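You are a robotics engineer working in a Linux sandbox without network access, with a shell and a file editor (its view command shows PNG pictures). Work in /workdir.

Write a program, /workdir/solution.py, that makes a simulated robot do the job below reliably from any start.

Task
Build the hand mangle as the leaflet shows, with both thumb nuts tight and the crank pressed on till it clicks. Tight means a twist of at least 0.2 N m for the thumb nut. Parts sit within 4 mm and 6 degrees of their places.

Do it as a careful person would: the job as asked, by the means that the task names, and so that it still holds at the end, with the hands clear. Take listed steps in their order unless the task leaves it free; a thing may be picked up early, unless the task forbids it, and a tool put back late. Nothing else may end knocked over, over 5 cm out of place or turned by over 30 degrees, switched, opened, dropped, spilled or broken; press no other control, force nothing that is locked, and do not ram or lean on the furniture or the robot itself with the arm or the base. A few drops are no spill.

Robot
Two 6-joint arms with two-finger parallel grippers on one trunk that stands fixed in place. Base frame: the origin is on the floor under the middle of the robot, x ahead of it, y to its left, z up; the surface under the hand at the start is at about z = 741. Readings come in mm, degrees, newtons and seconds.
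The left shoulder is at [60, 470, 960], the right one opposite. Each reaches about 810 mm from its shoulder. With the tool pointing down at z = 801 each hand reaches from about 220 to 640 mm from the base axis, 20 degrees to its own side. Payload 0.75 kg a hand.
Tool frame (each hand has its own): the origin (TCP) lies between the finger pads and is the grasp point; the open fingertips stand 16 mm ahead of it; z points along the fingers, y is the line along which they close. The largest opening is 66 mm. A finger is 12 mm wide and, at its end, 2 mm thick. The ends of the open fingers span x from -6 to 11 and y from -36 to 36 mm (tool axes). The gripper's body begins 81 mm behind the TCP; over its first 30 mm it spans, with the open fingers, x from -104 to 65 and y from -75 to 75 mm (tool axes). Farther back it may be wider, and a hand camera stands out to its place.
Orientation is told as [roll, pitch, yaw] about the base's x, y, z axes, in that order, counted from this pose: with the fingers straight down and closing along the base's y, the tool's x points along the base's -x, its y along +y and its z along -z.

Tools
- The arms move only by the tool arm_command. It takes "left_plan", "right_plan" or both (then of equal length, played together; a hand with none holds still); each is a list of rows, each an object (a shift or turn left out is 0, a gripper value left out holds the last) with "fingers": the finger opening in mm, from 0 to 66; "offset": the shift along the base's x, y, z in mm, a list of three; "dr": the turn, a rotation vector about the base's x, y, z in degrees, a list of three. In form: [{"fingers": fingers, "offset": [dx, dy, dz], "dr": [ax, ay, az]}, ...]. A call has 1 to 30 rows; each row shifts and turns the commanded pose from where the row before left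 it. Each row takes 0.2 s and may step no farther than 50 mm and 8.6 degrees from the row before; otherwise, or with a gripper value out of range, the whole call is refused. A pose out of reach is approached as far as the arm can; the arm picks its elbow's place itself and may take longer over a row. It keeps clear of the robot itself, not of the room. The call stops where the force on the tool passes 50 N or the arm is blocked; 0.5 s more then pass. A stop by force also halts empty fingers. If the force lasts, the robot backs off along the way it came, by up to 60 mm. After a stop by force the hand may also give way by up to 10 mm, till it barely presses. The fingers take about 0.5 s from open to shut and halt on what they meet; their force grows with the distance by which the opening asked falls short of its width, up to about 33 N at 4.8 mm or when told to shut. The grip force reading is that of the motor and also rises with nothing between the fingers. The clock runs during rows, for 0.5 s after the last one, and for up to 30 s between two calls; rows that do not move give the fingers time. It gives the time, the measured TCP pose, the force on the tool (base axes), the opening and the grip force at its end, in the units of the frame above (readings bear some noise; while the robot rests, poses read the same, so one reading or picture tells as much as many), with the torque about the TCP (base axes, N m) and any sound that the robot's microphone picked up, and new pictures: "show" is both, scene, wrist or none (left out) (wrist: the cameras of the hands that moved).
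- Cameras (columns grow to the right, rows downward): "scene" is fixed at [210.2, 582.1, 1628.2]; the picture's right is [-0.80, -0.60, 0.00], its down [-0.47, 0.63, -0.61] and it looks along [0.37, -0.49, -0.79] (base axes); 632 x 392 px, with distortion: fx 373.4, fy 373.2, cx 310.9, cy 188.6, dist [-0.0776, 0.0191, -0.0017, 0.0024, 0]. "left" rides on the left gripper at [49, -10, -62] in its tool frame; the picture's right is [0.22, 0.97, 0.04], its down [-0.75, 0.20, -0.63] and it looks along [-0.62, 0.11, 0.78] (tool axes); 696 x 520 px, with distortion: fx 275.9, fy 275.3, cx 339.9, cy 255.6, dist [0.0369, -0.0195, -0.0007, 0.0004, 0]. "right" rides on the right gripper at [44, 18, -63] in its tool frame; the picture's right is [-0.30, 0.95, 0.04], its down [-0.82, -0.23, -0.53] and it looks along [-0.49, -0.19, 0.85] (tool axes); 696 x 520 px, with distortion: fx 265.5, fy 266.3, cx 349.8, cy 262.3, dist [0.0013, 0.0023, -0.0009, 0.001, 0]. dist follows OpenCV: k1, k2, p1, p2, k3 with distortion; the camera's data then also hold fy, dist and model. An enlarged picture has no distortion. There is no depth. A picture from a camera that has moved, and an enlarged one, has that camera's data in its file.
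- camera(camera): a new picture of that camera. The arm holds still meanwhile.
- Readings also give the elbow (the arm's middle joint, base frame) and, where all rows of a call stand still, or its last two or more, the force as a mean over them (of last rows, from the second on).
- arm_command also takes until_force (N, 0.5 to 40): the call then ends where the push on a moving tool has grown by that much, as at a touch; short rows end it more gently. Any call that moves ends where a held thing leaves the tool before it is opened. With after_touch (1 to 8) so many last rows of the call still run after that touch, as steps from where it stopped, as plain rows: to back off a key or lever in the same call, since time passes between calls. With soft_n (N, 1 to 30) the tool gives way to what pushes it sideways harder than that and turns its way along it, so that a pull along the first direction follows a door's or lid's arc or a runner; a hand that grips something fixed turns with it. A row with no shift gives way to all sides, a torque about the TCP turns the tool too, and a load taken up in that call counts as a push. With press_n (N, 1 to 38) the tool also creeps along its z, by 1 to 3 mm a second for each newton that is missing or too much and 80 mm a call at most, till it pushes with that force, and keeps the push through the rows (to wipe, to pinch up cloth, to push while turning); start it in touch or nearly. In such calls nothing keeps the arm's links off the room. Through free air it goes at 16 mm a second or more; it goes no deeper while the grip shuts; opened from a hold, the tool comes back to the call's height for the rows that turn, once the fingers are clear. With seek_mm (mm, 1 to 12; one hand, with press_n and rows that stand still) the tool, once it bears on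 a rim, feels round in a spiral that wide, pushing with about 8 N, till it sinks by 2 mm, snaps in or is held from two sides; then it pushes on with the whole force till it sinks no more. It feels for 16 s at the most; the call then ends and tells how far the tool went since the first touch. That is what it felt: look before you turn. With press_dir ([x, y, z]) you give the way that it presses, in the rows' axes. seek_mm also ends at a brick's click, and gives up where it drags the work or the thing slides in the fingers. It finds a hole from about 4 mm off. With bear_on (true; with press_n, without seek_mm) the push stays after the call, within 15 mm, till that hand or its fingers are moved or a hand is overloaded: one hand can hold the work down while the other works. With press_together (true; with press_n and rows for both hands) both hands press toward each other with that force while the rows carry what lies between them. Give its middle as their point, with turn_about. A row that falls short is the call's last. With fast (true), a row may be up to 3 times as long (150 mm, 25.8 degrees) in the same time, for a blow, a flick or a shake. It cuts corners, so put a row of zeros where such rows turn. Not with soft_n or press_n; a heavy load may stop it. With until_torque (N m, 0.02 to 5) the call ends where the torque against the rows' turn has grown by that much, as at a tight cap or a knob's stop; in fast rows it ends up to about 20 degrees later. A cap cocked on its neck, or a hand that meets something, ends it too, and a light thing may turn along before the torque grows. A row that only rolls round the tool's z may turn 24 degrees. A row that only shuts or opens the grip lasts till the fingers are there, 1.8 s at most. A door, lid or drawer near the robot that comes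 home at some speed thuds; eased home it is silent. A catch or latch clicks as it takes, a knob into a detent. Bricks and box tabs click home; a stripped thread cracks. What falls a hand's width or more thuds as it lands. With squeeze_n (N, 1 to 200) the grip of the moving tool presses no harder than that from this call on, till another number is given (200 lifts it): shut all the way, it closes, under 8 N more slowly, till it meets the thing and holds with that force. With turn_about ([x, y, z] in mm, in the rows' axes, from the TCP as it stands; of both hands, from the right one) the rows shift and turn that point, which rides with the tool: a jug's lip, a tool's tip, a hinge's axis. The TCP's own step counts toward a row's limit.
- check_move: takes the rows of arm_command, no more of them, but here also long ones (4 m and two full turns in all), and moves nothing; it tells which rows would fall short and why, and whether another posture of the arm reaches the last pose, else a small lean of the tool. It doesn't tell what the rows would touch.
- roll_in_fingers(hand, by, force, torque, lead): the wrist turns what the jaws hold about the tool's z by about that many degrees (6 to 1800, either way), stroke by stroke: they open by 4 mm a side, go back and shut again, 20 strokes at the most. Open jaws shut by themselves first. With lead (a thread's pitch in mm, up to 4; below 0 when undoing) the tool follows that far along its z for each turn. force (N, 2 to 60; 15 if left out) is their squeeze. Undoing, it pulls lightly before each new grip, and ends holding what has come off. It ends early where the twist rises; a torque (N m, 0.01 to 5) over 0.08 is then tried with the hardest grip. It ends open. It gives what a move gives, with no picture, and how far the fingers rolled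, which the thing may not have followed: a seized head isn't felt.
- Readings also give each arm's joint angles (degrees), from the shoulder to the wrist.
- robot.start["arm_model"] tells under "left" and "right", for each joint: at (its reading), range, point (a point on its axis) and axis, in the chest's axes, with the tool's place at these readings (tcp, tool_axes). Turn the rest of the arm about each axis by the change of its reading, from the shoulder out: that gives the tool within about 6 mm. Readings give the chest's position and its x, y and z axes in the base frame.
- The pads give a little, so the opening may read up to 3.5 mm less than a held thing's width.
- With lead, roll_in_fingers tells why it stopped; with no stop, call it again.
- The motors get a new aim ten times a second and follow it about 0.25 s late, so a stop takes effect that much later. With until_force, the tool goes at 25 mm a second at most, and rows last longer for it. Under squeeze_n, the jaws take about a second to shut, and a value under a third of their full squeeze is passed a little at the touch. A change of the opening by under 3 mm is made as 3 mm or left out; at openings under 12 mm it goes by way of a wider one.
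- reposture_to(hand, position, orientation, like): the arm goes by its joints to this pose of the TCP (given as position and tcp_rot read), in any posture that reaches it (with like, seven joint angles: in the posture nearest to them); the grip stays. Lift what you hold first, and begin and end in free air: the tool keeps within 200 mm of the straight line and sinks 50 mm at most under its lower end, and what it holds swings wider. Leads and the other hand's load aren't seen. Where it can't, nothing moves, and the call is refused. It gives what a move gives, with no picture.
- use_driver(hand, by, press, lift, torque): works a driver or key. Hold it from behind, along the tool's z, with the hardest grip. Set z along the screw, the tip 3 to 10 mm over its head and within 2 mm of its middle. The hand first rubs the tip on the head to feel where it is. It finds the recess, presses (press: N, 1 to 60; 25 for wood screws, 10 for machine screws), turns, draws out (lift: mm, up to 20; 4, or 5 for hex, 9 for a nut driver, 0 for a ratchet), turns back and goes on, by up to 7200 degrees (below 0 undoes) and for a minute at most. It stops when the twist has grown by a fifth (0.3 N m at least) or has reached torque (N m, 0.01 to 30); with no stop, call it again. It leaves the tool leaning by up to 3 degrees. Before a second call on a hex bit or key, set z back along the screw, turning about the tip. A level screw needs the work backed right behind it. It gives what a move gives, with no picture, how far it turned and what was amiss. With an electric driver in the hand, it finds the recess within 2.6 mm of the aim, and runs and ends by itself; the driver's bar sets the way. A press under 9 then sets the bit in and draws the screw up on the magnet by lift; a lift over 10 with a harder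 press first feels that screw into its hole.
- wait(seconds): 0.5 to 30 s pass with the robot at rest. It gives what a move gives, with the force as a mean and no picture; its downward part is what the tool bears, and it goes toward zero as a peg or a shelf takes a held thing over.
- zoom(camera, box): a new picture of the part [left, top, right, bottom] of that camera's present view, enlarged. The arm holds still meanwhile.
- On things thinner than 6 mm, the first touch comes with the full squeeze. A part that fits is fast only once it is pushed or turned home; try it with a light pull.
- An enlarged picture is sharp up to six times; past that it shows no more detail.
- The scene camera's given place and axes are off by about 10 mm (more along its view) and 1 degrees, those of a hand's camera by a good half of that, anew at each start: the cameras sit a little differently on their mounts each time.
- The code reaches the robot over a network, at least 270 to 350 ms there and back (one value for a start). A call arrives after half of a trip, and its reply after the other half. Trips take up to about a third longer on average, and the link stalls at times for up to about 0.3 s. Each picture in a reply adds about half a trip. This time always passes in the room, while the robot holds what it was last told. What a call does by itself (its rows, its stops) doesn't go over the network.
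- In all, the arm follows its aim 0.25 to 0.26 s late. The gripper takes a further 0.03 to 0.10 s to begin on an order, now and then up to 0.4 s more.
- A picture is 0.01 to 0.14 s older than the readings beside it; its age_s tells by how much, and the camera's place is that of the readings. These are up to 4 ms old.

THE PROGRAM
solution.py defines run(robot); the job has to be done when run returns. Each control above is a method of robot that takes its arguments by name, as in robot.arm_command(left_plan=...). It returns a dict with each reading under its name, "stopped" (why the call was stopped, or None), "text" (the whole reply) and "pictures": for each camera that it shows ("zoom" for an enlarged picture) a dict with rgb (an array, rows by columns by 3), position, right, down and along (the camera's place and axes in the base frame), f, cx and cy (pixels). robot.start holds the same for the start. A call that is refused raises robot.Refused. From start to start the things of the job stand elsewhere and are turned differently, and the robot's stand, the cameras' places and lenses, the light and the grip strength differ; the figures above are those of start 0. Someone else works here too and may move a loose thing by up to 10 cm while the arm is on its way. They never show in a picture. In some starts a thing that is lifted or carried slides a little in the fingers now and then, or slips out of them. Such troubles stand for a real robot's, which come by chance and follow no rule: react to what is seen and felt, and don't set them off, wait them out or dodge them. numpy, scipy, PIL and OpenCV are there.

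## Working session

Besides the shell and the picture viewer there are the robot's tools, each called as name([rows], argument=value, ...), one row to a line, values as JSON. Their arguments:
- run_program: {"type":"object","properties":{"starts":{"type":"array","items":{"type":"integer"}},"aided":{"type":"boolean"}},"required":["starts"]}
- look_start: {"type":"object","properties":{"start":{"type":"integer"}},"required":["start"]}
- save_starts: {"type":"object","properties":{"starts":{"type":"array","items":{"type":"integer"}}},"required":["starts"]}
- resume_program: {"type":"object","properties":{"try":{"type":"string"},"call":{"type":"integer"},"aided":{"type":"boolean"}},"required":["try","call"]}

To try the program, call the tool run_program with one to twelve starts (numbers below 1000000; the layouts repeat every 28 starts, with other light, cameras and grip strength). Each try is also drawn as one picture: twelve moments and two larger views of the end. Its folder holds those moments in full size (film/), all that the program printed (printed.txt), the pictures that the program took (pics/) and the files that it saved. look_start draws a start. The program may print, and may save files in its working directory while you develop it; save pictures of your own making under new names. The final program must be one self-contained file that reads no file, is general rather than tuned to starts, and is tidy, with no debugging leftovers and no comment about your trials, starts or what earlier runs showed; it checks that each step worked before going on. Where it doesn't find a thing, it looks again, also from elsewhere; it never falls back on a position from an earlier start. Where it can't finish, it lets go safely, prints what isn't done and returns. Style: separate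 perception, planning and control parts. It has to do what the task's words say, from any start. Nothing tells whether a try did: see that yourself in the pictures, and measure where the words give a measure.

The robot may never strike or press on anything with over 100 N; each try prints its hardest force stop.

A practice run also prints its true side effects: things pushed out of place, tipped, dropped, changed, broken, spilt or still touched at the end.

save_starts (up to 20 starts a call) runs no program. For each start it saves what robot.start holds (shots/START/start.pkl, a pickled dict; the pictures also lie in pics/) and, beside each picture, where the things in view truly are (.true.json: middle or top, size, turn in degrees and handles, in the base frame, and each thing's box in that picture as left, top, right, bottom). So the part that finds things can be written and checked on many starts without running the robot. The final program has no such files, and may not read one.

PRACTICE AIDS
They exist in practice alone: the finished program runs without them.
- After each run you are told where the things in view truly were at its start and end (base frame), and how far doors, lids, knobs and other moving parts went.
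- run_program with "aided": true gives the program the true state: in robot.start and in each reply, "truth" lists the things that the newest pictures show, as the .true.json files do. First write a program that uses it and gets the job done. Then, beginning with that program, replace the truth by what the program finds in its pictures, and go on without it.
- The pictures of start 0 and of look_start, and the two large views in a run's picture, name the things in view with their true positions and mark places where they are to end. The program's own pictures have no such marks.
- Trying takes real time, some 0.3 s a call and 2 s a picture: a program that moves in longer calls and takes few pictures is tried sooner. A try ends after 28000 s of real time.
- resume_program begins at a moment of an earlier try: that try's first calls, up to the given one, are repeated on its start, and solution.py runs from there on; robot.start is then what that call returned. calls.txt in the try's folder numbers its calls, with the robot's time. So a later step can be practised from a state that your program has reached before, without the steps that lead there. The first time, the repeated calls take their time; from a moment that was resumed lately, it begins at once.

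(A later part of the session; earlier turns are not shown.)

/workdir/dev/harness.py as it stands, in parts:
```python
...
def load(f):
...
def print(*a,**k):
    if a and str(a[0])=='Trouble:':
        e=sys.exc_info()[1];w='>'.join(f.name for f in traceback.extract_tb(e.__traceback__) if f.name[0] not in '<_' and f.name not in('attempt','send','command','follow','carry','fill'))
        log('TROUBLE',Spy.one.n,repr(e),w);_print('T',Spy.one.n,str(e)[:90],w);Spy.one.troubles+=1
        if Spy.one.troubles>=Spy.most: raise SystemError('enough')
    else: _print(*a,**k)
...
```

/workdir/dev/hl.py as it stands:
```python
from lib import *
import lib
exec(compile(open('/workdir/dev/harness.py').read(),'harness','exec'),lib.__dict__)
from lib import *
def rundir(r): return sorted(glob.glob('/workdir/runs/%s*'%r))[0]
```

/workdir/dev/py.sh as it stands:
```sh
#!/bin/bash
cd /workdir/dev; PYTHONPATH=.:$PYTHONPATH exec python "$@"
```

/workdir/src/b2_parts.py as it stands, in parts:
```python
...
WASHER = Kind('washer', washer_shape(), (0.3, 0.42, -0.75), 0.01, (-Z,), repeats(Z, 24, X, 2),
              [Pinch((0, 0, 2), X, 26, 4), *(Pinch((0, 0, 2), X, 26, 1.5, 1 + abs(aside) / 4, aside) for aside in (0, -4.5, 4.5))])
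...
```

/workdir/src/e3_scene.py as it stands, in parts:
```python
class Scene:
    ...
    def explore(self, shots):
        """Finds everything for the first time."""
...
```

```bash
cd /workdir; cat src/f1_plan.py src/f2_plan.py
```

```text
# =============================================================================
# Planning: clearance and grips
# =============================================================================

STANDOFF = 75.0
HEADROOM = 18.0


class Room:
    """What hands and carried parts have to keep clear of."""

    FAR = 25.0

    def __init__(self, scene, *without, extra=()):
        self.level = scene.level
        self.boards = [thing.solids[0] for thing in scene.things if thing.kind in BOARDS]
        self.bodies = [*STAND, *scene.bodies(*without), *extra]

    @classmethod
    def gaps(cls, centres, radii, solids):
        """For each set of balls, its least gap to the solids."""
        sets, count = centres.shape[:2]
        centres, radii = centres.reshape(-1, 3), np.tile(radii, sets)
        order = np.argsort(centres[:, 2] - radii)
        centres, radii = centres[order], radii[order]
        lows, highs = (centres - radii[:, None] - cls.FAR).T.copy(), (centres + radii[:, None] + cls.FAR).T.copy()
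        gaps = np.full(sets, cls.FAR)
        for solid in solids:
            low, high = solid.box
            n = np.searchsorted(lows[2], high[2])
            near = np.flatnonzero((lows[0, :n] < high[0]) & (highs[0, :n] > low[0]) & (lows[1, :n] < high[1]) & (highs[1, :n] > low[1]))
            if len(near):
                np.minimum.at(gaps, order[near] // count, solid.distance(centres[near]) - radii[near])
        return gaps

    def clearance(self, hand, tools, balls):
        """For each tool pose, how far the balls on it and the forearm keep from the bodies, and from the floors."""
        centres = (tools[:, :3, :3] @ balls[:, :3].T + tools[:, :3, 3:]).transpose(0, 2, 1)
        joints = hand.linkage.chain(hand.linkage.joints(tools))[1]
        forearm = joints[:, 3:4] + np.array([[0.15], [0.3], [0.5]]) * (joints[:, 2:3] - joints[:, 3:4])
        centres, radii = np.concatenate([centres, forearm], 1), np.r_[balls[:, 3], 34, 34, 34]
        floors = np.minimum((centres[..., 2] - radii).min(1) - self.level, self.gaps(centres, radii, self.boards))
        return self.gaps(centres, radii, self.bodies), floors


def shortfall(value, wanted, least):
    """A cost that is 0 at the wanted value, 1 at the least one and infinite below that."""
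    return np.where(value < least, np.inf, (np.maximum(wanted - value, 0) / (wanted - least)) ** 2)


def lean_of(directions):
    return np.arccos(np.clip(-directions[..., 2], -1, 1))


@lru_cache(maxsize=None)
def family_costs(gripper, kind):
    """What each family of grips costs by itself; infinite where the part is in the hand's way."""
    pinches, grips = kind.grips
    balls = np.array([gripper.balls(pinch.width + 8) for pinch in pinches])
    centres = balls[..., :3] @ grips[:, 0, :3, :3].transpose(0, 2, 1) + grips[:, :1, :3, 3]
    clear = Room.gaps(centres, balls[0, :, 3], kind.shape.solids) > 2
    return np.where(clear, [pinch.cost for pinch in pinches], np.inf)


@dataclass(eq=False)
class Stop:
    """A pose at which a part is taken or left, and the shift that takes it clear of there.

    play is how much wider than the part the fingers open; skew turns and tilts them against it.
    With a giver, that hand holds the part in the air for the other one, and each keeps to its side of the robot's middle.
    """
    pose: np.ndarray
    way: np.ndarray
    toll: float = 0.0
    seat: Seat = None
    play: float = 14.0
    skew: tuple = (0.0, 0.0)
    giver: Hand = None

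    def opening(self, pinch):
        return float(np.clip(pinch.width + self.play, 13, WIDEST))

    def span(self, pinch):
        """The opening at which the fingers meet the part, askew as they are."""
        yaw, tilt = np.abs(self.skew)
        return pinch.width / np.cos(yaw) + 12 * np.tan(yaw) + 24 * tilt

    def risk(self, pinch):
        """What it costs that the fingers may not open wide enough, or not both meet their faces."""
        return 12 * shortfall(2 * pinch.run - pinch.width * np.tan(abs(self.skew[0])), 12, 7) if self.span(pinch) < WIDEST - 9 else np.inf

    def tools(self, grips):
        tools = self.pose @ grips
        if any(self.skew):
            tips = tools[:, :3] @ (PAD_MIDDLE, 0, FINGERTIP - 4, 1)
            tilts = Rotation.from_rotvec(self.skew[1] * unit(np.cross(Z, tools[:, :3, 1]))).as_matrix()
            tools[:, :3, 3] -= tips
            tools[:, :3] = spins(2, self.skew[0]) @ tilts @ tools[:, :3]
            tools[:, :3, 3] += tips
        return tools


class Grips:
    """The grips on a part by family and symmetry; those like one that has failed cost more.

    If the part is held, the last family is the present grip, which is judged mildly.
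    """

    def __init__(self, scene, thing):
        self.kind, self.hands = thing.kind, list(scene.hands.values())
        self.pinches, self.poses = thing.kind.grips
        self.own = np.array([family_costs(hand.gripper, thing.kind) / 2 for hand in self.hands])
        for grip in thing.failed_grips:
            apart = inverse(grip) @ self.poses
            self.own += 0.6 * ((norm(apart[..., :3, 3], axis=-1) < 12) & (np.trace(apart, axis1=2, axis2=3) > 2 + 2 * np.cos(20 * DEG))).any(1)
        self.holders = np.array([hand.held is thing for hand in self.hands])
        self.grace = np.maximum(np.r_[np.zeros(len(self.pinches)), 1], thing.grace)
        for hand in itertools.compress(self.hands, self.holders):
            self.pinches = [*self.pinches, hand.pinch]
            self.poses = np.r_[self.poses, [np.array(thing.kind.symmetries) @ inverse(thing.local)]]
            self.own = np.c_[self.own, np.where(self.holders, hand.pinch.cost / 2, np.inf)]

    def present(self):
        costs = np.full((*self.own.shape, self.poses.shape[1]), np.inf)
        costs[self.holders, -1, 0] = 0
        return np.concatenate(costs)

    def costs(self, stop, room=None):
        """What the grips cost at a stop, with a row for each hand and family; without a room only reach counts."""
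        return np.concatenate([self._costs(hand, own, stop, room) for hand, own in zip(self.hands, self.own)])

    def _costs(self, hand, own, stop, room):
        costs = np.repeat(own[:, None] * (3 if stop.seat else 1), self.poses.shape[1], 1)
        downward = self.poses[..., :3, :3].transpose(0, 1, 3, 2) @ -stop.pose[2, :3]
        costs[(downward[..., 2] < -0.05) | (np.abs(downward[..., 1]) > (1.1 if stop.seat else 0.5))] = np.inf
        if any(stop.skew):
            costs += [[stop.risk(pinch)] for pinch in self.pinches]
        if norm(stop.pose[:3, 3] - hand.linkage.shoulder) > 830 + self.kind.shape.radius:
            costs[:] = np.inf
        lifts = [shift(*(share * stop.way + HEADROOM * unit(stop.way))) for share in (1, 0.6, 0.2)]
        if room and stop.giver:
            room = copy(room)
            room.bodies = [*room.bodies, Solid(corners((0, 0, 0), (1000, -hand.linkage.shoulder[1], 2000)))]

        def reach(tools, families):
            slack = Linkage.slack(hand.posture(tools))
            good = slack > 0.2
            if good.any():
                others = np.array([lifts[0] @ tools[good], tools[good] @ shift(z=-STANDOFF)])
                slack[good] = np.minimum(slack[good], Linkage.slack(hand.posture(others)).min(0))
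            slack += 0.4 * self.grace[families]
            view = lean_of(tools[:, :3, :3] @ unit(-hand.gripper.lens))
            reserve = 1 - hand.linkage.burden(hand.posture(tools), self.kind.mass)
            return (3 * shortfall(slack, 1.7, 0.7) + 6 * shortfall(reserve, 0.12, -0.12)
                    + (lean_of(tools[:, :3, 2]) / (55 * DEG)) ** 2 + (view / (60 * DEG)) ** 4 + bool(stop.seat) * (view / (70 * DEG)) ** 12)

        def crowding(tools, families):
            gaps, openings = np.zeros((2, len(tools))), np.array([stop.opening(self.pinches[family]) for family in families])
            for opening in np.unique(openings):
                alike = tools[openings == opening]
                path = np.concatenate([alike @ shift(z=-back) for back in (0, 20, 45, STANDOFF)] + [lift @ alike for lift in lifts])
                gaps[:, openings == opening] = np.reshape(room.clearance(hand, path, hand.gripper.balls(opening)), (2, -1, len(alike))).min(1)
            bodies, floors = gaps + 2.5 * self.grace[families]
            return 4 * shortfall(bodies + 3 * bool(stop.seat), 12, 2) + 2 * shortfall(floors, 5, -1)

        for rule in (reach, crowding) if room else (reach,):
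            left = np.isfinite(costs)
            if left.any():
                costs[left] += rule(stop.tools(self.poses[left]), np.nonzero(left)[0])
        return costs
# =============================================================================
# Planning: carrying parts, by way of the table where one grip won't do
# =============================================================================

class FloorMap:
    """For each cell of the table, the height of the floor and how far it runs on level and free."""

    CELL = 3.0
    LOW, SIZE = np.array([150, -750]), (500, 230)

    def __init__(self, scene, bodies):
        self.height = np.zeros(self.SIZE, np.float32)
        for solid in (scene.the(kind).solids[0] for kind in FLOORS):
            self._paint(solid, solid.box[1][2])
        for solid in bodies:
            self._paint(solid, 0)
        self.free = sum(self.CELL * cv2.distanceTransform(np.uint8(self.height == height), cv2.DIST_L2, 5)
                        for height in np.unique(self.height)[1:])

    def _paint(self, solid, height):
        cells = np.rint((solid.vertices[:, :2] - self.LOW) / self.CELL).astype(np.int32)
        cv2.fillConvexPoly(self.height, cv2.convexHull(cells), float(height))

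    def cells(self, points):
        cells = np.clip(np.rint((points[..., :2] - self.LOW) / self.CELL).astype(int), 0, np.array(self.SIZE[::-1]) - 1)
        return cells[..., 1], cells[..., 0]


def footprint(points):
    """Points that cover the shadow of a set of points."""
    hull = points[ConvexHull(points[:, :2]).vertices] * (1, 1, 0)
    rim = np.concatenate([np.linspace(a, b, int(norm(b - a) / 12) + 1, endpoint=False) for a, b in zip(hull, np.roll(hull, 1, 0))])
    return np.concatenate([hull.mean(0) + share * (rim - hull.mean(0)) for share in (1, 0.6, 0.2)])


def free_stops(scene, thing, bodies):
    """Poses in which a part can be put down: for each turn of it, the roomiest one in each patch of the table."""
    kind = thing.kind
    chocks = [scene.the(LEFT_BOARD).solids[0]] if kind.shape.radius < 60 else []
    floor = FloorMap(scene, [*bodies, *chocks])
    patches = np.array(list(itertools.product(range(230, 680, 56), range(-616, 616, 56), [0])))
    places = patches[:, None] + np.array(list(itertools.product(range(0, 56, 14), range(0, 56, 14), [0])))
    stops = []
    for number, down in enumerate(kind.downs[1:] if kind is POST else kind.downs[:1 if thing.tilt < 0.7 else None]):
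        for yaw in np.arange(0, kind.span(down) - 0.01, (15 if kind.shape.radius > 60 else 30) * DEG):
            rest = turn(Z, yaw) @ kind.rest(down)
            free = floor.free[floor.cells(places[:, :, None] + footprint(apply(rest, kind.shape.vertices)))].min(2)
            for patch, gaps in zip(places, free):
                if gaps.max() >= 12:
                    place = patch[gaps.argmax()]
                    toll = 5 + 2 * shortfall(gaps.max(), 30, 12) + 3 * bool(number)
                    stops.append(Stop(shift(*place[:2], floor.height[floor.cells(place)]) @ rest, 12 * Z, toll))
    return stops


def meeting_stops(scene, kind):
    """Poses in which a part can be handed over."""
    turns = [turn(X, pitch * DEG) @ turn(Z, yaw) for pitch in range(-45, 46, 15) for yaw in (0, np.pi) if kind.waist]
    return [Stop(shift(*(330, 0, scene.level + 260) - apply(T, kind.waist)) @ T, Z, 7, giver=hand) for T in turns for hand in scene.hands.values()]


@dataclass
class Carry:
    """One pick and put: grip is the tool's pose on the part, goal the part's pose as it is left."""
    hand: Hand
    pinch: Pinch
    grip: np.ndarray
    source: Stop
    stop: Stop
    goal: np.ndarray

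    def tool(self, T):
        """The tool's pose for taking the part where it has this pose."""
        return T @ inverse(self.source.pose) @ self.source.tools(self.grip[None])[0]


def origins(thing):
    """The ways to take a part from where it lies: squarely, with little play, or askew."""
    way = thing.lift * Z
    skews = [skew for skew in itertools.product((0, -20, 20, -38, 38), (0, -12, 12, -22, 22)) if any(skew)]
    return [Stop(thing.pose, way), Stop(thing.pose, way, 2, play=7),
            *(Stop(thing.pose, way, 5 + (yaw / 20) ** 2 + (tilt / 12) ** 2, None, 18 + 0.4 * abs(yaw), (yaw * DEG, tilt * DEG))
              for yaw, tilt in skews)]


class Access:
    """The cheapest way to take a part in some room: its cost, and the balls that the hand sweeps."""

    def __init__(self, scene, thing, room):
        grips, self.cost, self.balls = Grips(scene, thing), np.inf, np.zeros((1, 4))
        for stop in origins(thing):
            costs = grips.costs(stop, room) + stop.toll if stop.toll < self.cost else self.cost
            if np.min(costs) < self.cost:
                hand, family, symmetry = np.unravel_index(costs.argmin(), (2, *grips.poses.shape[:2]))
                tool, balls = stop.tools(grips.poses[family])[symmetry], grips.hands[hand].gripper.balls(stop.opening(grips.pinches[family]))
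                self.balls = np.concatenate([np.c_[apply(tool, balls[:, :3] - back * Z), balls[:, 3]] for back in (0, STANDOFF / 2, STANDOFF)])
                self.cost = costs.min()

    def barred_by(self, solids):
        return Room.gaps(self.balls[None, :, :3], self.balls[:, 3], solids)[0] < 8


def plan_carries(scene, thing, goals, future=(), goal_room=None, direct=False):
    """The cheapest carries that bring a part to one of the goals.

    The search is a shortest path over stops; a stop's clearance is only worked out once a path leads through it.
    Given solids that will be there in future, the part is first put down clear of them.
    """
    grips, room, later = Grips(scene, thing), Room(scene, thing), Room(scene, thing, extra=future)
    starts = origins(thing)[:1 if thing.holder else None]
    stops, first, last = [*starts, *goals], len(starts), len(starts) + len(goals)
    exact = {0: grips.present()} if thing.holder else {}
    detour = bool(future) or bool(not direct and thing.holder and thing.holder.skew > 7 * DEG)
    costs = []

    def cheapest(most):
        table, tolls = np.array(costs), np.array([stop.toll for stop in stops])
        gives = np.repeat([[stop.giver is hand for hand in grips.hands] for stop in stops], len(grips.pinches), 1)
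        taking, leaving = np.where(gives, np.inf, table), np.where(gives[:, ::-1], np.inf, table)
        reached = np.where(np.arange(len(stops)) < first, tolls, np.inf)
        paths, best = [[] for _ in stops], (np.inf, [])
        for length in range(most):
            sources = (reached[:, None] + taking).argmin(0)
            totals = reached[sources] + taking[sources, np.arange(table.shape[1])] + leaving
            reached = np.where(gives.any(1) & bool(future and not length), np.inf, totals.min(1) + tolls)
            paths = [paths[sources[way]] + [(sources[way], way, end)] for end, way in enumerate(totals.argmin(1))]
            end = first + reached[first:last].argmin()
            if length >= detour and reached[end] < best[0]:
                best = (reached[end], paths[end])
            reached[:last] = np.inf
        return best

    def search(most):
        costs.extend(exact[n].min(1) if n in exact else grips.costs(stops[n]).min(1) + 0.4 for n in range(len(costs), len(stops)))
        while True:
            cost, path = cheapest(most)
            unchecked = {n for source, _, end in path for n in (source, end)} - set(exact)
            if not unchecked:
                return cost, path
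            for n in unchecked:
                exact[n] = grips.costs(stops[n], room if n < first else (goal_room or room) if n < last else later)
                costs[n] = exact[n].min(1)

    cost, path = search(1)
    if not direct and cost > np.min(costs[:first]) + np.min(costs[first:]) + 6:
        stops += free_stops(scene, thing, later.bodies) + meeting_stops(scene, thing.kind)
        if thing.kind is LONG_ROLLER and not thing.holder:
            stops.append(Stop(turn(Z, np.pi, thing.pose[:3, 3]) @ thing.pose, 15 * Z, 4))
        cost, path = search(4)
    carries = []
    for source, way, end in path:
        hand, family = divmod(way, len(grips.pinches))
        taken, left = (grips.poses[family, exact[n][way].argmin()] for n in (source, end))
        carries.append(Carry(grips.hands[hand], grips.pinches[family], taken, stops[source], stops[end], stops[end].pose @ left @ inverse(taken)))
    return carries


def plan_aside(scene, thing):
    """The best carry of a held part to anywhere on the table, or to just above it if the fingers stand out too far.

    If need be, a part that has swung in the fingers comes down aslant, so that the table turns it back, or on one end.
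    """
    stops, shape = free_stops(scene, thing, Room(scene, thing).bodies), thing.kind.shape

    def raised(stop, rise, share):
        slant = blend(np.eye(4), thing.holder.grip @ thing.local, share)
        dip = norm(apply(slant - np.eye(4), shape.vertices), axis=1).max()
        return replace(stop, pose=shift(z=rise) @ stop.pose @ slant, way=stop.way + dip * Z)

    def tipped(stop, angle, axis):
        T = turn(axis, angle * DEG, apply(stop.pose, shape.middle)) @ stop.pose
        return replace(stop, pose=shift(z=apply(stop.pose, shape.vertices)[:, 2].min() - apply(T, shape.vertices)[:, 2].min()) @ T)

    ways = [(raised, *how) for how in ((0, 0), (8, 0), (4, 0.3), (6, 0.6), (16, 0), (8, 1))]
    for change, *how in ways + list(itertools.product([tipped], (15, -15, 30, -30, 50, -50), (X, Y))):
        for carry in plan_carries(scene, thing, [change(stop, *how) for stop in stops], direct=True):
            return carry
    raise Trouble(f'there is no room to put the {thing.kind.name} down')


def plan_poke(hand, room, tip, way):
    """The tool's best pose for moving the shut fingertips from a point by a shift, or None."""
    out = tip - hand.linkage.shoulder
    tools = np.array([leaning(*tip, np.arctan2(out[1], out[0]) / DEG + aside, *angles) @ shift(-PAD_MIDDLE, 0, -FINGERTIP)
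                      for aside, *angles in itertools.product((0, -12, 12), range(-24, 61, 4), range(0, 360, 30))])
    path = np.array([shift(*share * way) @ tools for share in (0, 0.5, 1)])
    costs = (shortfall(Linkage.slack(hand.posture(path)).min(0), 1.5, 0.6)
             + lean_of(tools[:, :3, 2]) + lean_of(tools[:, :3, :3] @ unit(-hand.gripper.lens)))
    good = np.isfinite(costs)
    if good.any():
        costs[good] += shortfall(np.min([room.clearance(hand, stage[good], hand.gripper.balls(13)) for stage in path], (0, 1)), 15, 0)
    return tools[costs.argmin()] if np.isfinite(costs.min()) else None


def drags(thing, pull):
    """Ways to slide a part along the pull with the fingertips on its top: where they start, their shift, and the part's motion."""
    spots = [] if thing.kind in (POST, *ROLLERS) else [thing.middle + ahead * pull for ahead in (-6, 0.4 * thing.kind.shape.radius)]
    for spot, length, angle in itertools.product(spots, (80, 55, 30), (0, 25, -25, 50, -50)):
        plumb, way = spot + np.arange(40, -20, -0.5)[:, None] * Z, length * apply(turn(Z, angle * DEG), pull)
        for tip in plumb[np.min([solid.distance(plumb) for solid in thing.solids], 0) < 0][:1]:
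            yield tip, way, np.r_[way, 0, 0, 0]


def nudges(thing):
    """Ways to push a part from the side, which also turns it unless the push is aimed at its middle."""
    points = (thing.skin - thing.middle) * (1, 1, 0)
    along, gyration = np.linalg.svd(points, full_matrices=False)[2][0], 0.7 * np.mean(np.sum(points ** 2, 1))
    for quarter, share in itertools.product(range(4), (-0.7, 0, 0.7)):
        ahead, aside = (apply(turn(Z, (quarter + step) * np.pi / 2), along) for step in (0, 1))
        lever = (points @ ahead).min() * ahead + share * (points @ aside).max() * aside
        motion = 35 * np.r_[gyration * ahead + (lever @ ahead) * lever, np.cross(lever, ahead)] / (gyration + lever @ lever)
        yield thing.middle + lever - 12 * ahead, 45 * ahead, motion


def plan_slide(scene, thing):
    """A hand, its tool's pose against a part, and a shift by which its shut fingertips slide that to where it is easier to take.

    They press on its top; a part that the hands keep failing to take may also be pushed from the side. None if neither can be done.
    """
    hand = min(scene.hands.values(), key=lambda hand: norm(hand.linkage.shoulder - thing.middle))
    room, out = Room(scene, thing), (thing.middle - hand.linkage.shoulder) * (1, 1, 0)
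    floor, shadow = FloorMap(scene, room.bodies), footprint(thing.skin)

    def possible(slides, press):
        for tip, way, motion in slides:
            heights = floor.height[floor.cells(np.array([apply(moved(np.eye(4), step, thing.middle), shadow) for step in np.linspace(0, motion, 9)]))]
            if ((heights <= heights[0]) & (heights > 0))[:, heights[0] > 0].mean() >= (1 if press else 0.93):
                tool = plan_poke(hand, room, tip, way)
                if tool is not None:
                    yield motion, (hand, inverse(thing.pose) @ shift(z=-press) @ tool, way)

    def access_after(option):
        ghost = copy(thing)
        ghost.local = inverse(thing.parent.pose) @ moved(thing.pose, option[0], thing.middle)
        return min(Access(scene, ghost, room).cost, 50) + abs(norm(out + option[0][:3]) - 450) / 20

    stuck = thing.grace > 1 or len(thing.failed_grips) > 1
    dragged = next(possible(drags(thing, unit(out) * np.sign(450 - norm(out))), 7), None)
    return (dragged or min(possible(nudges(thing) if stuck else (), 0), key=access_after, default=(None, None)))[1]


def seat_stops(base, seat):
    return [Stop(base @ seat.place @ entry, base[:3, :3] @ (seat.way - entry[:3, 3]), norm(rotation_vector(entry)) / 2, seat, 5)
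            for entry in seat.entries]


def plan_base_shift(scene):
    """Where to slide the base so that the arms reach all round it and can press the crank on, and the loose parts that lie in its way."""
    base = scene.the(BASE)
    loose = [thing for thing in scene.things if thing.loose]
    room = Room(scene, *(thing for thing in scene.things if thing.kind not in FIXTURES))
    floor, points = FloorMap(scene, room.bodies), footprint(BASE.shape.vertices)
    least = min(floor.free[floor.cells(apply(base.pose, points))].min(), 9)
    into_table = inverse(scene.the(TABLE).pose)
    walled_in = [Access(scene, thing, room) for thing in loose if Access(scene, thing, Room(scene, *loose)).cost > 10]

    def strain(T):
        left, right = (apply(inverse(T), hand.linkage.shoulder) for hand in scene.hands.values())
        excess = [(norm(left - (-POST_X, POST_Y, 430)) - 595) / 20, (norm(right - (POST_X, POST_Y, 430)) - 595) / 25,
                  (norm(left[:2] - (0, AXLE_Y)) - 560) / 18, (120 - apply(into_table @ T, (0, -65, 0))[1]) / 25, (-right[1] - 430) / 25]
        return (np.maximum(excess, 0) ** 2).sum()

    def hindrance(T):
        return 8 * sum(access.barred_by(BASE.shape.placed(T)) for access in walled_in)

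    options = []
    for x, y, yaw in itertools.product(range(-200, 41, 10), range(-80, 161, 10), np.arange(-24, 25, 4) * DEG):
        T = moved(base.pose, np.array([x, y, 0, 0, 0, yaw]), base.pose[:3, 3])
        if floor.free[floor.cells(apply(T, points))].min() >= least:
            options.append((strain(T) + 2 + np.hypot(x, y) / 100 + abs(yaw) * 3, T))
    best = (strain(base.pose) + hindrance(base.pose), base.pose, [])
    for cost, T in sorted(options, key=lambda option: option[0]):
        if cost > best[0]:
            break
        way = np.concatenate([apply(blend(base.pose, T, share), points) for share in (0.25, 0.5, 0.75)])
        if floor.free[floor.cells(way)].min() >= least - FloorMap.CELL:
            lane = base_lane(base.pose, T)
            blocking = [thing for thing in loose if lane.distance(apply(thing.pose, thing.kind.shape.skin)).min() < 0]
            best = min(best, (cost + hindrance(T) + 0.6 * len(blocking), T, blocking), key=lambda option: option[0])
    return best[1:]


def base_lane(*poses):
    """The space that the base needs to slide between these poses."""
    return Solid(np.concatenate([apply(T, corners((-156, -78, -20), (156, 72, 60))) for T in poses]))


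def plan_base_grips(scene, goal):
    """For each hand, a carry that holds the base by the pedestal on its side; if one can't, the other draws it nearer by a pillar."""
    base = scene.the(BASE)
    grips, source = Grips(scene, base), Stop(base.pose, Z)

    def holding(number, x, T, *others):
        hands = [solid.placed(other.tool(base.pose)) for other in others for solid in other.hand.gripper.solids(WIDEST)]
        room, stop = Room(scene, base, extra=hands), Stop(T, Z)
        costs = (grips.costs(source, room) + grips.costs(stop, Room(scene, base))).reshape(2, -1)[number]
        costs[[pinch.point[0] != x for pinch in grips.pinches]] = np.inf
        best = costs.argmin()
        return [Carry(grips.hands[number], grips.pinches[best], grips.poses[best, 0], source, stop, T)] if np.isfinite(costs[best]) else []

    left = holding(0, -POST_X, goal)
    right = holding(1, POST_X, goal, *left)
    if left and right:
        return left + right
    way = (goal - base.pose)[:3, 3]
    nearer = shift(*unit(way) * min(norm(way), 60)) @ base.pose
    single = holding(0, -PILLAR_X, nearer) if left else holding(1, PILLAR_X, nearer)
    if not single:
        raise Trouble('no hand can take hold of the base')
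    return single


def plan_brace(scene, hand):
    """The pose, against the base, in which the shut fingertips of a hand bear on a front corner of its plate."""
    corner = shift(-POST_X * np.sign(hand.linkage.shoulder[1]), -40, 12)
    holds = np.array([corner @ leaning(0, 0, 0, *angles) @ shift(-PAD_MIDDLE, 0, -FINGERTIP)
                      for angles in itertools.product(range(0, 360, 20), (15, 25, 35, 45), range(0, 360, 30))])
    path = [scene.the(BASE).pose @ holds @ shift(z=-back) for back in (0, 25, STANDOFF)]
    costs = shortfall(Linkage.slack(hand.posture(np.array(path))).min(0), 2, 0.7) + (lean_of(holds[:, :3, 2]) / (30 * DEG)) ** 2
    room = Room(scene, scene.the(BASE), extra=scene.the(BASE).solids[1:] + scene.other(hand).solids)
    good = np.isfinite(costs)
    if good.any():
        costs[good] += 4 * shortfall(np.min([room.clearance(hand, tools[good], hand.gripper.balls(13))[0] for tools in path], 0), 18, 6)
    if np.isinf(costs.min()):
        raise Trouble(f"the {hand.name} hand can't hold the base down")
    return holds[costs.argmin()]


def plan_stroke(scene, nut):
    """The hand that turns a nut best, and its tool's poses through a clockwise stroke, against the nut's middle.

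    After each failure the stroke begins elsewhere, for another view of the nut.
    """
    room, best = Room(scene, nut), (0, None, None)
    for hand, lean in itertools.product(scene.hands.values(), range(-40, 41, 4)):
        grip = shift(z=3) @ leaning(0, 0, 0, 0, lean) @ shift(z=6 - FINGERTIP)
        grips = np.array([turn(Z, -angle * DEG) @ grip for angle in range(0, 600, 8)])
        tools = shift(*nut.middle) @ grips
        postures = hand.posture(tools)
        good = (Linkage.slack(postures) > 0.8) & (np.abs(np.gradient(postures, axis=0)).max(1) < 20 * DEG)
        if good.any():
            good[good] = room.clearance(hand, tools[good], hand.gripper.balls(45))[0] > 4
        for first, end in np.flatnonzero(np.diff(np.r_[0, good, 0])).reshape(-1, 2):
            spare = max(end - first - 28, 0) // 2
            stroke = grips[first + spare:end - spare]
            best = max(best, (len(stroke) / (15 + abs(lean)), hand, stroke), key=lambda option: option[0])
    if not best[0]:
        raise Trouble('no hand can turn the thumb nut')
    return best[1], best[2][3 * len(nut.failed_grips) % (len(best[2]) // 2 + 1):]


def swing_of(crank):
    """The angle of the fitted crank against hanging down."""
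    return np.arctan2(-crank.local[1, 2], crank.local[2, 2])


def plan_swing(scene, crank):
    """A carry that turns the fitted crank as far toward hanging down as one grip allows, and the angle by which it does."""
    grips, room = Grips(scene, crank), Room(scene, crank)
    angles = np.linspace(0, -swing_of(crank), int(abs(swing_of(crank)) / (15 * DEG)) + 2)
    stops = [Stop(crank.pose @ turn(X, angle), crank.pose[:3, 0], seat=crank.seat) for angle in angles]
    costs = np.cumsum([grips.costs(stop, room)[:, 0] for stop in stops], 0)
    last = np.isfinite(costs.min(1)).sum() - 1
    if last < 1:
        raise Trouble('no hand can turn the crank')
    own = 3 * np.nan_to_num(grips.own.ravel(), posinf=0)
    hand, family = divmod((costs[last] / (last + 1) - own).argmin(), len(grips.pinches))
    return Carry(grips.hands[hand], grips.pinches[family], grips.poses[family, 0], stops[0], stops[last], stops[last].pose), angles[last]
```

```bash
cd /workdir/dev; grep -h SURVEY ../runs/060_start99/log.txt | cut -c1-250; ls ../runs/061_start104 | grep ck_ | head -3; cat > /tmp/sc2.py <<'E'
from hl import *
lib.log=lambda *a:None
d=rundir('062_start117')
o=load(d+'/survey_0036.pkl');S=o[0];S.things=[];S.explore(o[1])
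ck=load(d+'/ck_0036.pkl').scene
print([t.middle for t in S.things if t.kind is WASHER],[t.middle for t in ck.things if t.kind is WASHER],S.level)
E
./py.sh /tmp/sc2.py; grep -h "PICK washer" ../runs/062_start117/log.txt | cut -c1-200
```

```text
SURVEY gone [] new [] missing ['red bearing']
SURVEY gone [] new [('red', array([ 483.5, -594.2,  766.8]), 0), ('red', array([ 529.3, -313.6,  772.8]), 0)] missing []
SURVEY gone [('nut', array([ 428.8, -182.2,  756.4]))] new [('nut', array([ 445.1, -133.4,  756.2]), 1)] missing []
SURVEY gone [('nut', array([ 445.2, -133.4,  756.1]))] new [('nut', array([ 444.6, -133.1,  755.1]), 0)] missing []
ck_0000.pkl
ck_0053.pkl
[array([ 365.7, -364.9,  759.9]), array([ 369.4, -301.1,  749.5])] [array([ 365.6, -365. ,  759.6]), array([ 370.6, -300.1,  760.2])] 742.6149314920541
PICK washer right pinch (0, 0, 2) skew [0. 0.] lean 1/0 from [ 370.8 -299.9  756.3] to [328.   42.  742.2] table t1141
PICK washer left pinch (0, 0, 2) skew [0. 0.] lean 1/0 from [328.6  42.2 742.3] to [493.6 167.7 931.5] seat t1186
PICK washer right pinch (0, 0, 2) skew [0. 0.] lean 20/22 from [ 365.5 -365.1  756.4] to [471.9 -65.2 931.5] seat t1234
```

```bash
cd /workdir; cat src/h1_skills.py src/h2_fasten.py
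```

```text
# =============================================================================
# Control: taking and putting parts
# =============================================================================

PRESS = 4.0
BRACE = 24.0
SNAP = 36.0


def close_in(arm, thing, carry, tolerance):
    """Brings the open fingers round a thing, looking at it on the way; returns False if it lies otherwise than planned for."""
    hand, planned = arm.hand, carry.tool(thing.pose)
    arm.scene.unsettle(thing, 0.15)
    for back in (30, 0):
        arm.look(thing)
        change = twist_between(planned, carry.tool(thing.pose), planned[:3, 3])
        if max(norm(change[:3]) / 8, norm(change[3:]) / (6 * DEG)) > tolerance:
            return False
        if back:
            arm.glide(carry.tool(thing.pose) @ shift(z=-back))
    tool = carry.tool(thing.pose)
    on_floor = Room(arm.scene).clearance(hand, tool[None], hand.bulk())[1][0] < 1.5
    arm.push(shift(z=-2.0 * on_floor) @ tool)
    if norm((hand.tool.pose - tool)[:3, 3]) > 5 + 2 * on_floor:
        raise Trouble(f'the fingers are held up on their way round the {thing.kind.name}')
    return True


def reach_for(arm, thing, carry, tolerance=1.0):
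    """Goes to a thing and closes in on it; where that doesn't work out, the hand draws back again."""
    standoff, there = carry.tool(thing.pose) @ shift(z=-STANDOFF), False
    arm.fingers(carry.source.opening(carry.pinch))
    arm.travel(standoff)
    try:
        there = close_in(arm, thing, carry, tolerance)
    finally:
        if not there:
            arm.push(standoff, pace=15)
    return there


def grip(arm, thing, carry):
    """Shuts the fingers, and makes sure that they stop at the thing's width; fingers that are askew may stop earlier."""
    arm.fingers(0)
    width = arm.hand.opening
    if not max(carry.pinch.width - 5, 1) < width < carry.source.span(carry.pinch) + 2:
        let_go(arm, carry.source.opening(carry.pinch))
        thing.missed = True
        raise Lost(f'the fingers close to {width:.0f} mm on the {thing.kind.name}')


def let_go(arm, opening, retreat=STANDOFF - 15):
    arm.fingers(opening)
    arm.servo.carry(0)
    arm.glide(arm.aim @ shift(z=-20), arm.aim @ shift(z=-retreat), pace=12)


def draw_up(arm, height):
    """Lifts a part off its guide in short steps, steering back onto the line so that it doesn't jam; returns whether it comes.

    A post in a holder is first turned square to that, and is given up before it takes the board along.
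    A part that has been tried before may come more slowly.
    """
    thing, start, board = arm.hand.held, arm.hand.tool.pose, arm.scene.the(RIGHT_BOARD)
    foot, patience, trim, rise = thing.pose[:3, 3], min(1 + len(thing.failed_grips), 3), np.zeros(2), 0.0
    in_holder = thing.kind is POST and any(solid.distance(foot + 10 * Z) < 0 for solid in board.solids)
    if in_holder:
        start = turn(Z, wrap(yaw_of(board.pose) - yaw_of(thing.pose), np.pi / 2), foot) @ start
        arm.push(start)
    for _ in range(int(height / 5) * patience):
        aim = min(rise + 12, height + 4)
        arm.push(shift(*trim, aim) @ start)
        *aside, rise = thing.pose[:3, 3] - foot
        trim = np.clip(trim - 0.7 * np.array(aside), -7, 7)
        if rise > height - 7:
            return True
        if in_holder and rise < 20 and aim - rise > 3.5 + 2.5 * patience:
            break
    arm.push(start)
    return False


def pick(arm, thing, carry):
    """Takes a part up; a roller that lies too far out for the shoulder is first drawn nearer."""
    if not reach_for(arm, thing, carry):
        return
    grip(arm, thing, carry)
    arm.scene.grasp(arm.hand, thing, carry.grip, carry.pinch)
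    overload = arm.hand.linkage.burden(arm.reading, thing.kind.mass) - 0.92
    if overload > 0.015:
        axle, tool = thing.pose[:3, :3] @ thing.kind.axle * (1, 1, 0), arm.hand.tool.pose
        inward = axle * np.sign(axle @ (arm.hand.linkage.shoulder - tool[:3, 3]))
        arm.push(shift(z=6) @ tool, shift(*6 * Z + 600 * overload * inward) @ tool)
    arm.servo.carry(thing.kind.mass)
    if thing.lift < 20:
        arm.glide(shift(z=thing.lift + HEADROOM) @ arm.hand.tool.pose, pace=9)
    elif not draw_up(arm, thing.lift + HEADROOM):
        arm.scene.release(arm.hand, carry.source.pose)
        raise Trouble(f'the {thing.kind.name} sticks')
    arm.look(thing)
    thing.lift = 15


def hand_over(giver, taker, thing, give, take):
    """Passes a held part from hand to hand in the air."""
    giver.travel(give.goal @ inverse(thing.local))
    giver.look(thing)
    take = replace(take, grip=inverse(give.goal) @ take.source.pose @ take.grip, source=replace(take.source, pose=give.goal))
    if reach_for(taker, thing, take, 2.5):
        grip(taker, thing, take)
        giver.hand.held = None
        taker.scene.grasp(taker.hand, thing, take.grip, take.pinch)
        taker.servo.carry(thing.kind.mass)
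        let_go(giver, give.stop.opening(give.pinch))
        taker.look(thing)


class Track:
    """The line along which a held part goes to its goal, as the newest estimate has it."""

    def __init__(self, scene, thing, carry):
        self.scene, self.thing, self.seat = scene, thing, carry.stop.seat
        self.anchor = scene.the(BASE) if self.seat else scene.top
        self.goal = inverse(self.anchor.pose) @ carry.goal
        self.length = norm(carry.stop.way)
        self.spare = (self.seat.spare if self.seat else 3.2) + carry.pinch.blur
        self.up = unit(carry.stop.way @ self.anchor.pose[:3, :3])
        entry = thing.kind.shape.placed(shift(*carry.stop.way) @ carry.goal)
        self.mates, self.guides = np.zeros((0, 3)), []
        for other in scene.things:
            if self.seat and other.kind is (self.seat.guide or BASE) and not other.loose:
                near = np.min([solid.distance(other.skin) for solid in entry], 0) < 12
                self.mates = np.r_[self.mates, other.skin[near]]
                if other.seat and near.any():
                    self.guides.append((other, other.kind.shape.skin[near].mean(0)))
        self.grip, self.least_margin = inverse(thing.local), min(self.margin(), 0) - 2

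    def part(self, height):
        """The part's pose at a height over its goal; at the entry it follows the guides, which stand a little loose."""
        offsets = [apply(guide.local, point) - apply(guide.kind.alike(guide.seat.place, guide.local), point) for guide, point in self.guides]
        offset = np.mean(offsets or [np.zeros(3)], 0) * np.clip(height / self.length, 0, 1)
        return self.anchor.pose @ shift(*offset + (height - offset @ self.up) * self.up) @ self.goal

    def tool(self, height):
        return self.part(height) @ inverse(self.thing.local)

    @property
    def onward(self):
        return -self.anchor.pose[:3, :3] @ self.up

    def height(self):
        return (apply(inverse(self.anchor.pose), self.thing.middle) - apply(self.goal, self.thing.kind.shape.middle)) @ self.up

    def margin(self):
        """How far the hand keeps from things along the line, and the arm from its limits."""
        hand, tools = self.thing.holder, np.array([self.tool(height) for height in np.linspace(0, self.length + HEADROOM, 4)])
        gaps = Room(self.scene, self.thing).clearance(hand, tools, hand.gripper.balls(hand.opening))
        return min(np.min(gaps), 10 * Linkage.slack(hand.posture(tools)).min() - 2)

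    def watch(self, arm, *others):
        """Looks at the part, and makes sure that it can still be brought home as it sits in the fingers."""
        arm.look(self.thing, *others)
        slip = self.thing.local @ self.grip
        if max(norm(slip[:3, 3]), norm(rotation_vector(slip)) / DEG) > 12 and not self.arrived() and self.margin() < self.least_margin:
            raise Trouble(f'the {self.thing.kind.name} has moved in the fingers')

    def arrived(self, grace=0.0):
        if not self.seat:
            return self.height() < self.spare + grace
        gaps = apply(self.part(0) - self.thing.pose, self.thing.kind.shape.vertices) @ self.onward
        if self.thing.kind in ROLLERS:
            return gaps.max() < 3.8
        return self.thing.fast or (max(self.height(), gaps.max() - 1.5) < self.spare + grace and norm(self.offset()) < 6)

    def rest(self):
        """The pose in which the part comes to rest when it is let go at the end of the line."""
        if not self.seat:
            return self.part(0)
        place, kind = self.anchor.pose @ self.seat.place, self.thing.kind
        if kind is CRANK:
            return pose(place[:3, 3], self.part(0)[:3, :3])
        return self.thing.pose if kind is NUT else kind.alike(place, self.thing.pose)

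    def offset(self):
        """The shift that would bring the part's middle onto the line."""
        return apply(self.part(self.height()), self.thing.kind.shape.middle) - self.thing.middle

    def miss(self):
        """How far the part is beside the line, at its farthest point."""
        return norm(apply(self.thing.pose - self.part(self.height()), self.thing.kind.shape.vertices), axis=1).max()


def bring_over(arm, track):
    """Brings a held part over its entry, with a look at the base and one at the entry on the way."""
    scene, thing, height = arm.scene, track.thing, track.length + HEADROOM
    site = [scene.the(BASE)] if track.seat else []
    if track.seat:
        scene.sway()
        arm.travel(track.tool(height), short_by=120)
        track.watch(arm, *site)
        if thing.kind not in ROLLERS:
            arm.travel(plan_vantage(scene, arm.shot, track.tool(height), track.mates))
            track.watch(arm, *site)
    arm.travel(track.tool(height))
    track.watch(arm, *site)


def line_up(arm, track, height):
    """Brings a held part onto its line at some height."""
    for _ in range(3):
        arm.run_up(track.tool(height), track.onward)
        track.watch(arm)
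        if track.miss() < 0.9 + track.thing.kind.shape.radius / 100:
            break


def descend(arm, track):
    """Lowers a held part in short steps till it is held up."""
    top = track.height()
    while True:
        before = track.height()
        aim = max(before - min(11 + 0.4 * (top - before), 20), -PRESS)
        arm.push(track.tool(aim))
        if aim == -PRESS or before - track.height() < 0.55 * (before - aim):
            return


def set_down(arm, track):
    """Lowers a held part till it touches the table, or the fingers do if they stand out."""
    hand = arm.hand
    dip = max(-Room(arm.scene).clearance(hand, track.tool(0)[None], hand.gripper.balls(hand.opening))[1][0], 0)
    track.spare += dip
    arm.push(track.tool(dip - 3))


def rub(arm, track):
    """Slides a part that is held up round wider and wider circles, pressing lightly; returns whether it sinks.

    A level push makes the soft arm drift aside, which is made up for.
    """
    kind, height, (u, v) = track.thing.kind, track.height(), across(track.onward)
    centre = 0.5 * track.offset() * (kind is CRANK)
    circle = [np.cos(angle) * u + np.sin(angle) * v for angle in np.linspace(0, 2 * np.pi, 13)] + [0 * u]
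    for radius in (2.5, 4.5, 6.5, 8.5)[:4 if kind in (BAR, CRANK) else 2]:
        arm.push(*(shift(*centre + radius * point) @ track.tool(height - PRESS) for point in circle), pace=9)
        track.watch(arm)
        if track.arrived() or track.height() < height - 2:
            return True
    return False


def lower(arm, track):
    """Lowers a held part into its seat; where it is held up, rubs it about, or else lifts it and lines it up anew."""
    height = track.length
    for _ in range(3):
        line_up(arm, track, height + 4)
        for _ in range(4):
            descend(arm, track)
            track.watch(arm)
            if track.arrived():
                return
            if not rub(arm, track):
                break
        height = min(track.height() + 3, track.length)


def bed_in(arm, track):
    """Lays a roller on its bearings and lets it sink into their grooves; if a collar rides up, slides it toward the low end."""
    descend(arm, track)
    arm.servo.carry(0)
    for overshoot in (0, 8, 12, 15, 10, 16):
        axle = track.thing.pose[:3, 0]
        slope = axle @ track.onward
        way = axle * np.sign(slope) if abs(slope) > 0.45 * DEG else unit(track.offset())
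        arm.push(shift(*overshoot * way) @ track.tool(-PRESS), pace=3)
        arm.relax()
        arm.fingers(arm.hand.pinch.width + 5 + overshoot / 4)
        rise = (arm.hand.tool.pose - track.part(2) @ track.grip)[2, 3]
        if rise > 3:
            arm.push(shift(z=-rise) @ arm.aim)
        arm.fingers(0)
        arm.scene.unsettle(track.thing, 0.5)
        arm.look(track.thing)
        if track.arrived():
            break


@contextmanager
def held_down(arm):
    """Has a hand bear on the base meanwhile, down and against the push on the crank, so that it doesn't slide."""
    base, hold = arm.scene.the(BASE), plan_brace(arm.scene, arm.hand)
    arm.fingers(0)
    arm.travel(base.pose @ hold @ shift(z=-STANDOFF))
    arm.look(base)
    tool = base.pose @ hold
    try:
        arm.push(tool @ shift(z=-20), tool)
        arm.press(tool, apply(tool, (PAD_MIDDLE, 0, FINGERTIP)), unit(0.3 * base.pose[:3, 0] - Z), BRACE)
        arm.scene.unsettle(base, 0.2)
        yield
    finally:
        arm.relax()
        let_go(arm, 13)
        arm.scene.unsettle(base, 0.3)
        arm.look(base)


def press_on(arm, track):
    """Slips the crank onto its axle and pushes till it clicks; then draws the roller back to the middle of its end play."""
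    crank, arm.clicked = track.thing, False
    with held_down(arm.other):
        arm.look(crank, arm.scene.the(BASE))
        lower(arm, track)
        if track.arrived(2):
            arm.press(track.tool(-PRESS), crank.pose[:3, 3], track.onward, SNAP)
        arm.relax()
        if not arm.clicked:
            raise Trouble("the crank doesn't click on")
        crank.fast, pushed = True, track.height()
        for lead in range(3, 24, 2):
            if track.height() < pushed + 2.5:
                arm.push(track.tool(pushed + lead))
        arm.relax()


def leave(arm, track, opening):
    """Lets go of a held part at the end of its line, and draws back out of the way in which a crank may swing."""
    arm.scene.release(arm.hand, track.rest(), track.seat)
    arm.relax()
    let_go(arm, *((opening + 6, 110) if track.thing.fast else (opening,)))


def check_seat(arm, thing):
    """Looks at a part that has been put in its seat, from elsewhere too if in doubt; one that doesn't sit right counts as loose."""
    seen = not arm.scene.observe(arm.snap(), thing)
    for view in plan_views(arm.scene, arm.hand, thing, 170, 2 * (not seen or thing.misfit > 1)):
        arm.travel(view)
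        arm.scene.unsettle(thing, 0.3)
        seen |= not arm.scene.observe(arm.snap(), thing)
    thing.missed = not seen
    if thing.missed:
        raise Lost(f"the {thing.kind.name} doesn't show in its place")
    if thing.misfit > 1.3:
        thing.seat = None
        raise Trouble(f"the {thing.kind.name} doesn't sit in its place")


def put(arm, thing, carry):
    """Brings a held part to its seat or to a place on the table; if it doesn't go in, it is drawn out again."""
    track = Track(arm.scene, thing, carry)
    bring_over(arm, track)
    try:
        ({LONG_ROLLER: bed_in, SHORT_ROLLER: bed_in, CRANK: press_on}.get(thing.kind, lower) if track.seat else set_down)(arm, track)
        if not track.arrived(0.8):
            raise (Trouble if track.seat else Lost)(f"the {thing.kind.name} doesn't go into its place")
    except Trouble:
        if not arm.hand.emptied and not thing.fast:
            way = track.offset() - (track.length + HEADROOM - track.height()) * track.onward
            arm.push(shift(*way) @ arm.hand.tool.pose, pace=10)
            raise
    leave(arm, track, carry.stop.opening(carry.pinch))
    if track.seat and not thing.fast:
        check_seat(arm, thing)
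    else:
        arm.look(thing)


def lay_aside(arm):
    """Puts the held part down on the table by feel alone."""
    carry = plan_aside(arm.scene, arm.hand.held)
    track = Track(arm.scene, arm.hand.held, carry)
    arm.travel(track.tool(track.length + HEADROOM))
    set_down(arm, track)
    leave(arm, track, carry.stop.opening(carry.pinch))


def slide(arm, thing, hold, way):
    """Slides a part over the table with the shut fingertips."""
    arm.fingers(0)
    arm.travel(thing.pose @ hold @ shift(z=-STANDOFF))
    arm.look(thing)
    tool = thing.pose @ hold
    arm.glide(shift(z=22) @ tool)
    arm.push(tool, shift(*way) @ tool)
    thing.local = inverse(thing.parent.pose) @ shift(*(arm.hand.tool.pose - tool)[:2, 3]) @ thing.pose
    arm.scene.unsettle(thing, 1)
    arm.glide(shift(*0.9 * way + 47 * Z) @ tool)
    arm.fingers(WIDEST)
    arm.look(thing)


def slide_base(arms, base, carries):
    """Slides the base over the table with one hand or both."""
    scene, goal = arms[0].scene, carries[0].goal
    for arm, carry in zip(arms, carries):
        if not reach_for(arm, base, carry):
            raise Trouble('the base has been moved')
        grip(arm, base, carry)
    holds = [inverse(base.pose) @ arm.hand.tool.pose for arm in arms]
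    aim = base.pose
    for _ in range(5):
        lag = twist_between(base.pose, goal, base.pose[:3, 3])
        if norm(lag[:3]) < 5 and abs(lag[5]) < 3 * DEG:
            break
        aim = moved(aim, lag, aim[:3, 3])
        if norm((aim - goal)[:3, 3]) > 50:
            break
        push_together(arms, [aim @ hold for hold in holds])
        was, now = (base.pose @ holds)[:, :3, 3], np.array([arm.hand.tool.pose[:3, 3] for arm in arms])
        change = np.r_[(now - was).mean(0)[:2], 0, 0, 0, np.cross(unit(was[-1] - was[0]), unit(now[-1] - now[0]))[2]]
        base.local = inverse(scene.top.pose) @ moved(base.pose, change, was.mean(0))
    scene.unsettle(base, 0.5 if len(arms) > 1 else 1.5)
    push_together(arms, [arm.hand.tool.pose for arm in arms])
    for arm, carry in zip(arms, carries):
        let_go(arm, carry.stop.opening(carry.pinch))
        arm.look(base)


def push_together(arms, tools):
    """Moves both hands to their poses in one call."""
    count = min(int(max(norm((tool - arm.aim)[:3, 3]) for arm, tool in zip(arms, tools)) / 7) + 2, Arm.ROWS)
    plans = {arm.hand.name + '_plan': arm.servo.rows(arm.line([blend(arm.aim, tool, (step + 1) / count) for step in range(count)], 45))
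             for arm, tool in zip(arms, tools)}
    arms[0].command(plans)
# =============================================================================
# Control: fastening
# =============================================================================

TIGHT = 0.3


def bears_twist(arm, nut):
    """Turns the held nut on by small steps, and tells whether it then stands against the wanted twist."""
    for _ in range(4):
        if arm.hand.opening < 20:
            break
        arm.send(arm.servo.rows(arm.about_tool([turn(-arm.aim[2, :3], 3 * DEG, apply(inverse(arm.aim), nut.middle))])), until_torque=2 * TIGHT)
        if arm.hand.opening > 20 and arm.reply[arm.hand.name + '_torque'][2] >= TIGHT:
            return True
    return False


def turn_once(arm, nut, stroke):
    """Gives a nut one stroke; returns True if it has got tight, and else goes back for the next."""
    scene, hand = arm.scene, arm.hand
    scene.sway()
    scene.estimate.loosen({nut: 1}, nut.middle, freedom(nut.middle, (0, 0, 2)))
    arm.look(nut, scene.the(BASE))
    start = shift(*nut.middle) @ stroke[0]
    if norm((hand.tool.pose - start)[:3, 3]) > 3:
        arm.glide(shift(z=18) @ start)
        arm.glide(start, pace=7)
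    postures = arm.about_tool(inverse(stroke[0]) @ shift(z=-0.7) @ stroke)
    arm.fingers(0)
    if abs(hand.opening - NUT.pinches[0].width) < 3 and arm.send(arm.servo.rows(postures[1:]), until_torque=TIGHT) and bears_twist(arm, nut):
        return True
    arm.fingers(45)
    arm.follow(postures[norm(postures - arm.reading, axis=1).argmin()::-1])
    return False


def screw_down(arm, nut, stroke):
    """Turns a nut stroke by stroke till it is tight."""
    arm.fingers(WIDEST)
    arm.scene.sway()
    arm.travel(shift(*nut.middle) @ stroke[0], short_by=50)
    arm.look(nut)
    arm.travel(shift(*nut.middle) @ stroke[0])
    try:
        tight = any(turn_once(arm, nut, stroke) for _ in range(500 // len(stroke)))
    finally:
        let_go(arm, 45, 45)
    arm.look(nut)
    if not tight:
        raise Trouble("a thumb nut doesn't get tight")
    nut.fast = True


def swing(arm, crank, carry, angle):
    """Turns the fitted crank about its axle by this angle."""
    start = swing_of(crank)
    if not reach_for(arm, crank, carry):
        return
    grip(arm, crank, carry)
    hold = inverse(crank.pose) @ arm.hand.tool.pose
    arm.push(*(crank.pose @ turn(X, step) @ hold for step in np.linspace(0, angle + wrap(start - swing_of(crank)), 12)))
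    arm.relax()
    before, after = (apply(T, (PAD_MIDDLE, 0, FINGERTIP - carry.pinch.depth))[1:] for T in (hold, inverse(crank.pose) @ arm.hand.tool.pose))
    crank.local = crank.local @ turn(X, np.arctan2(*before) - np.arctan2(*after))
    arm.scene.unsettle(crank, 0.5)
    let_go(arm, carry.stop.opening(carry.pinch))
    arm.look(crank)
```

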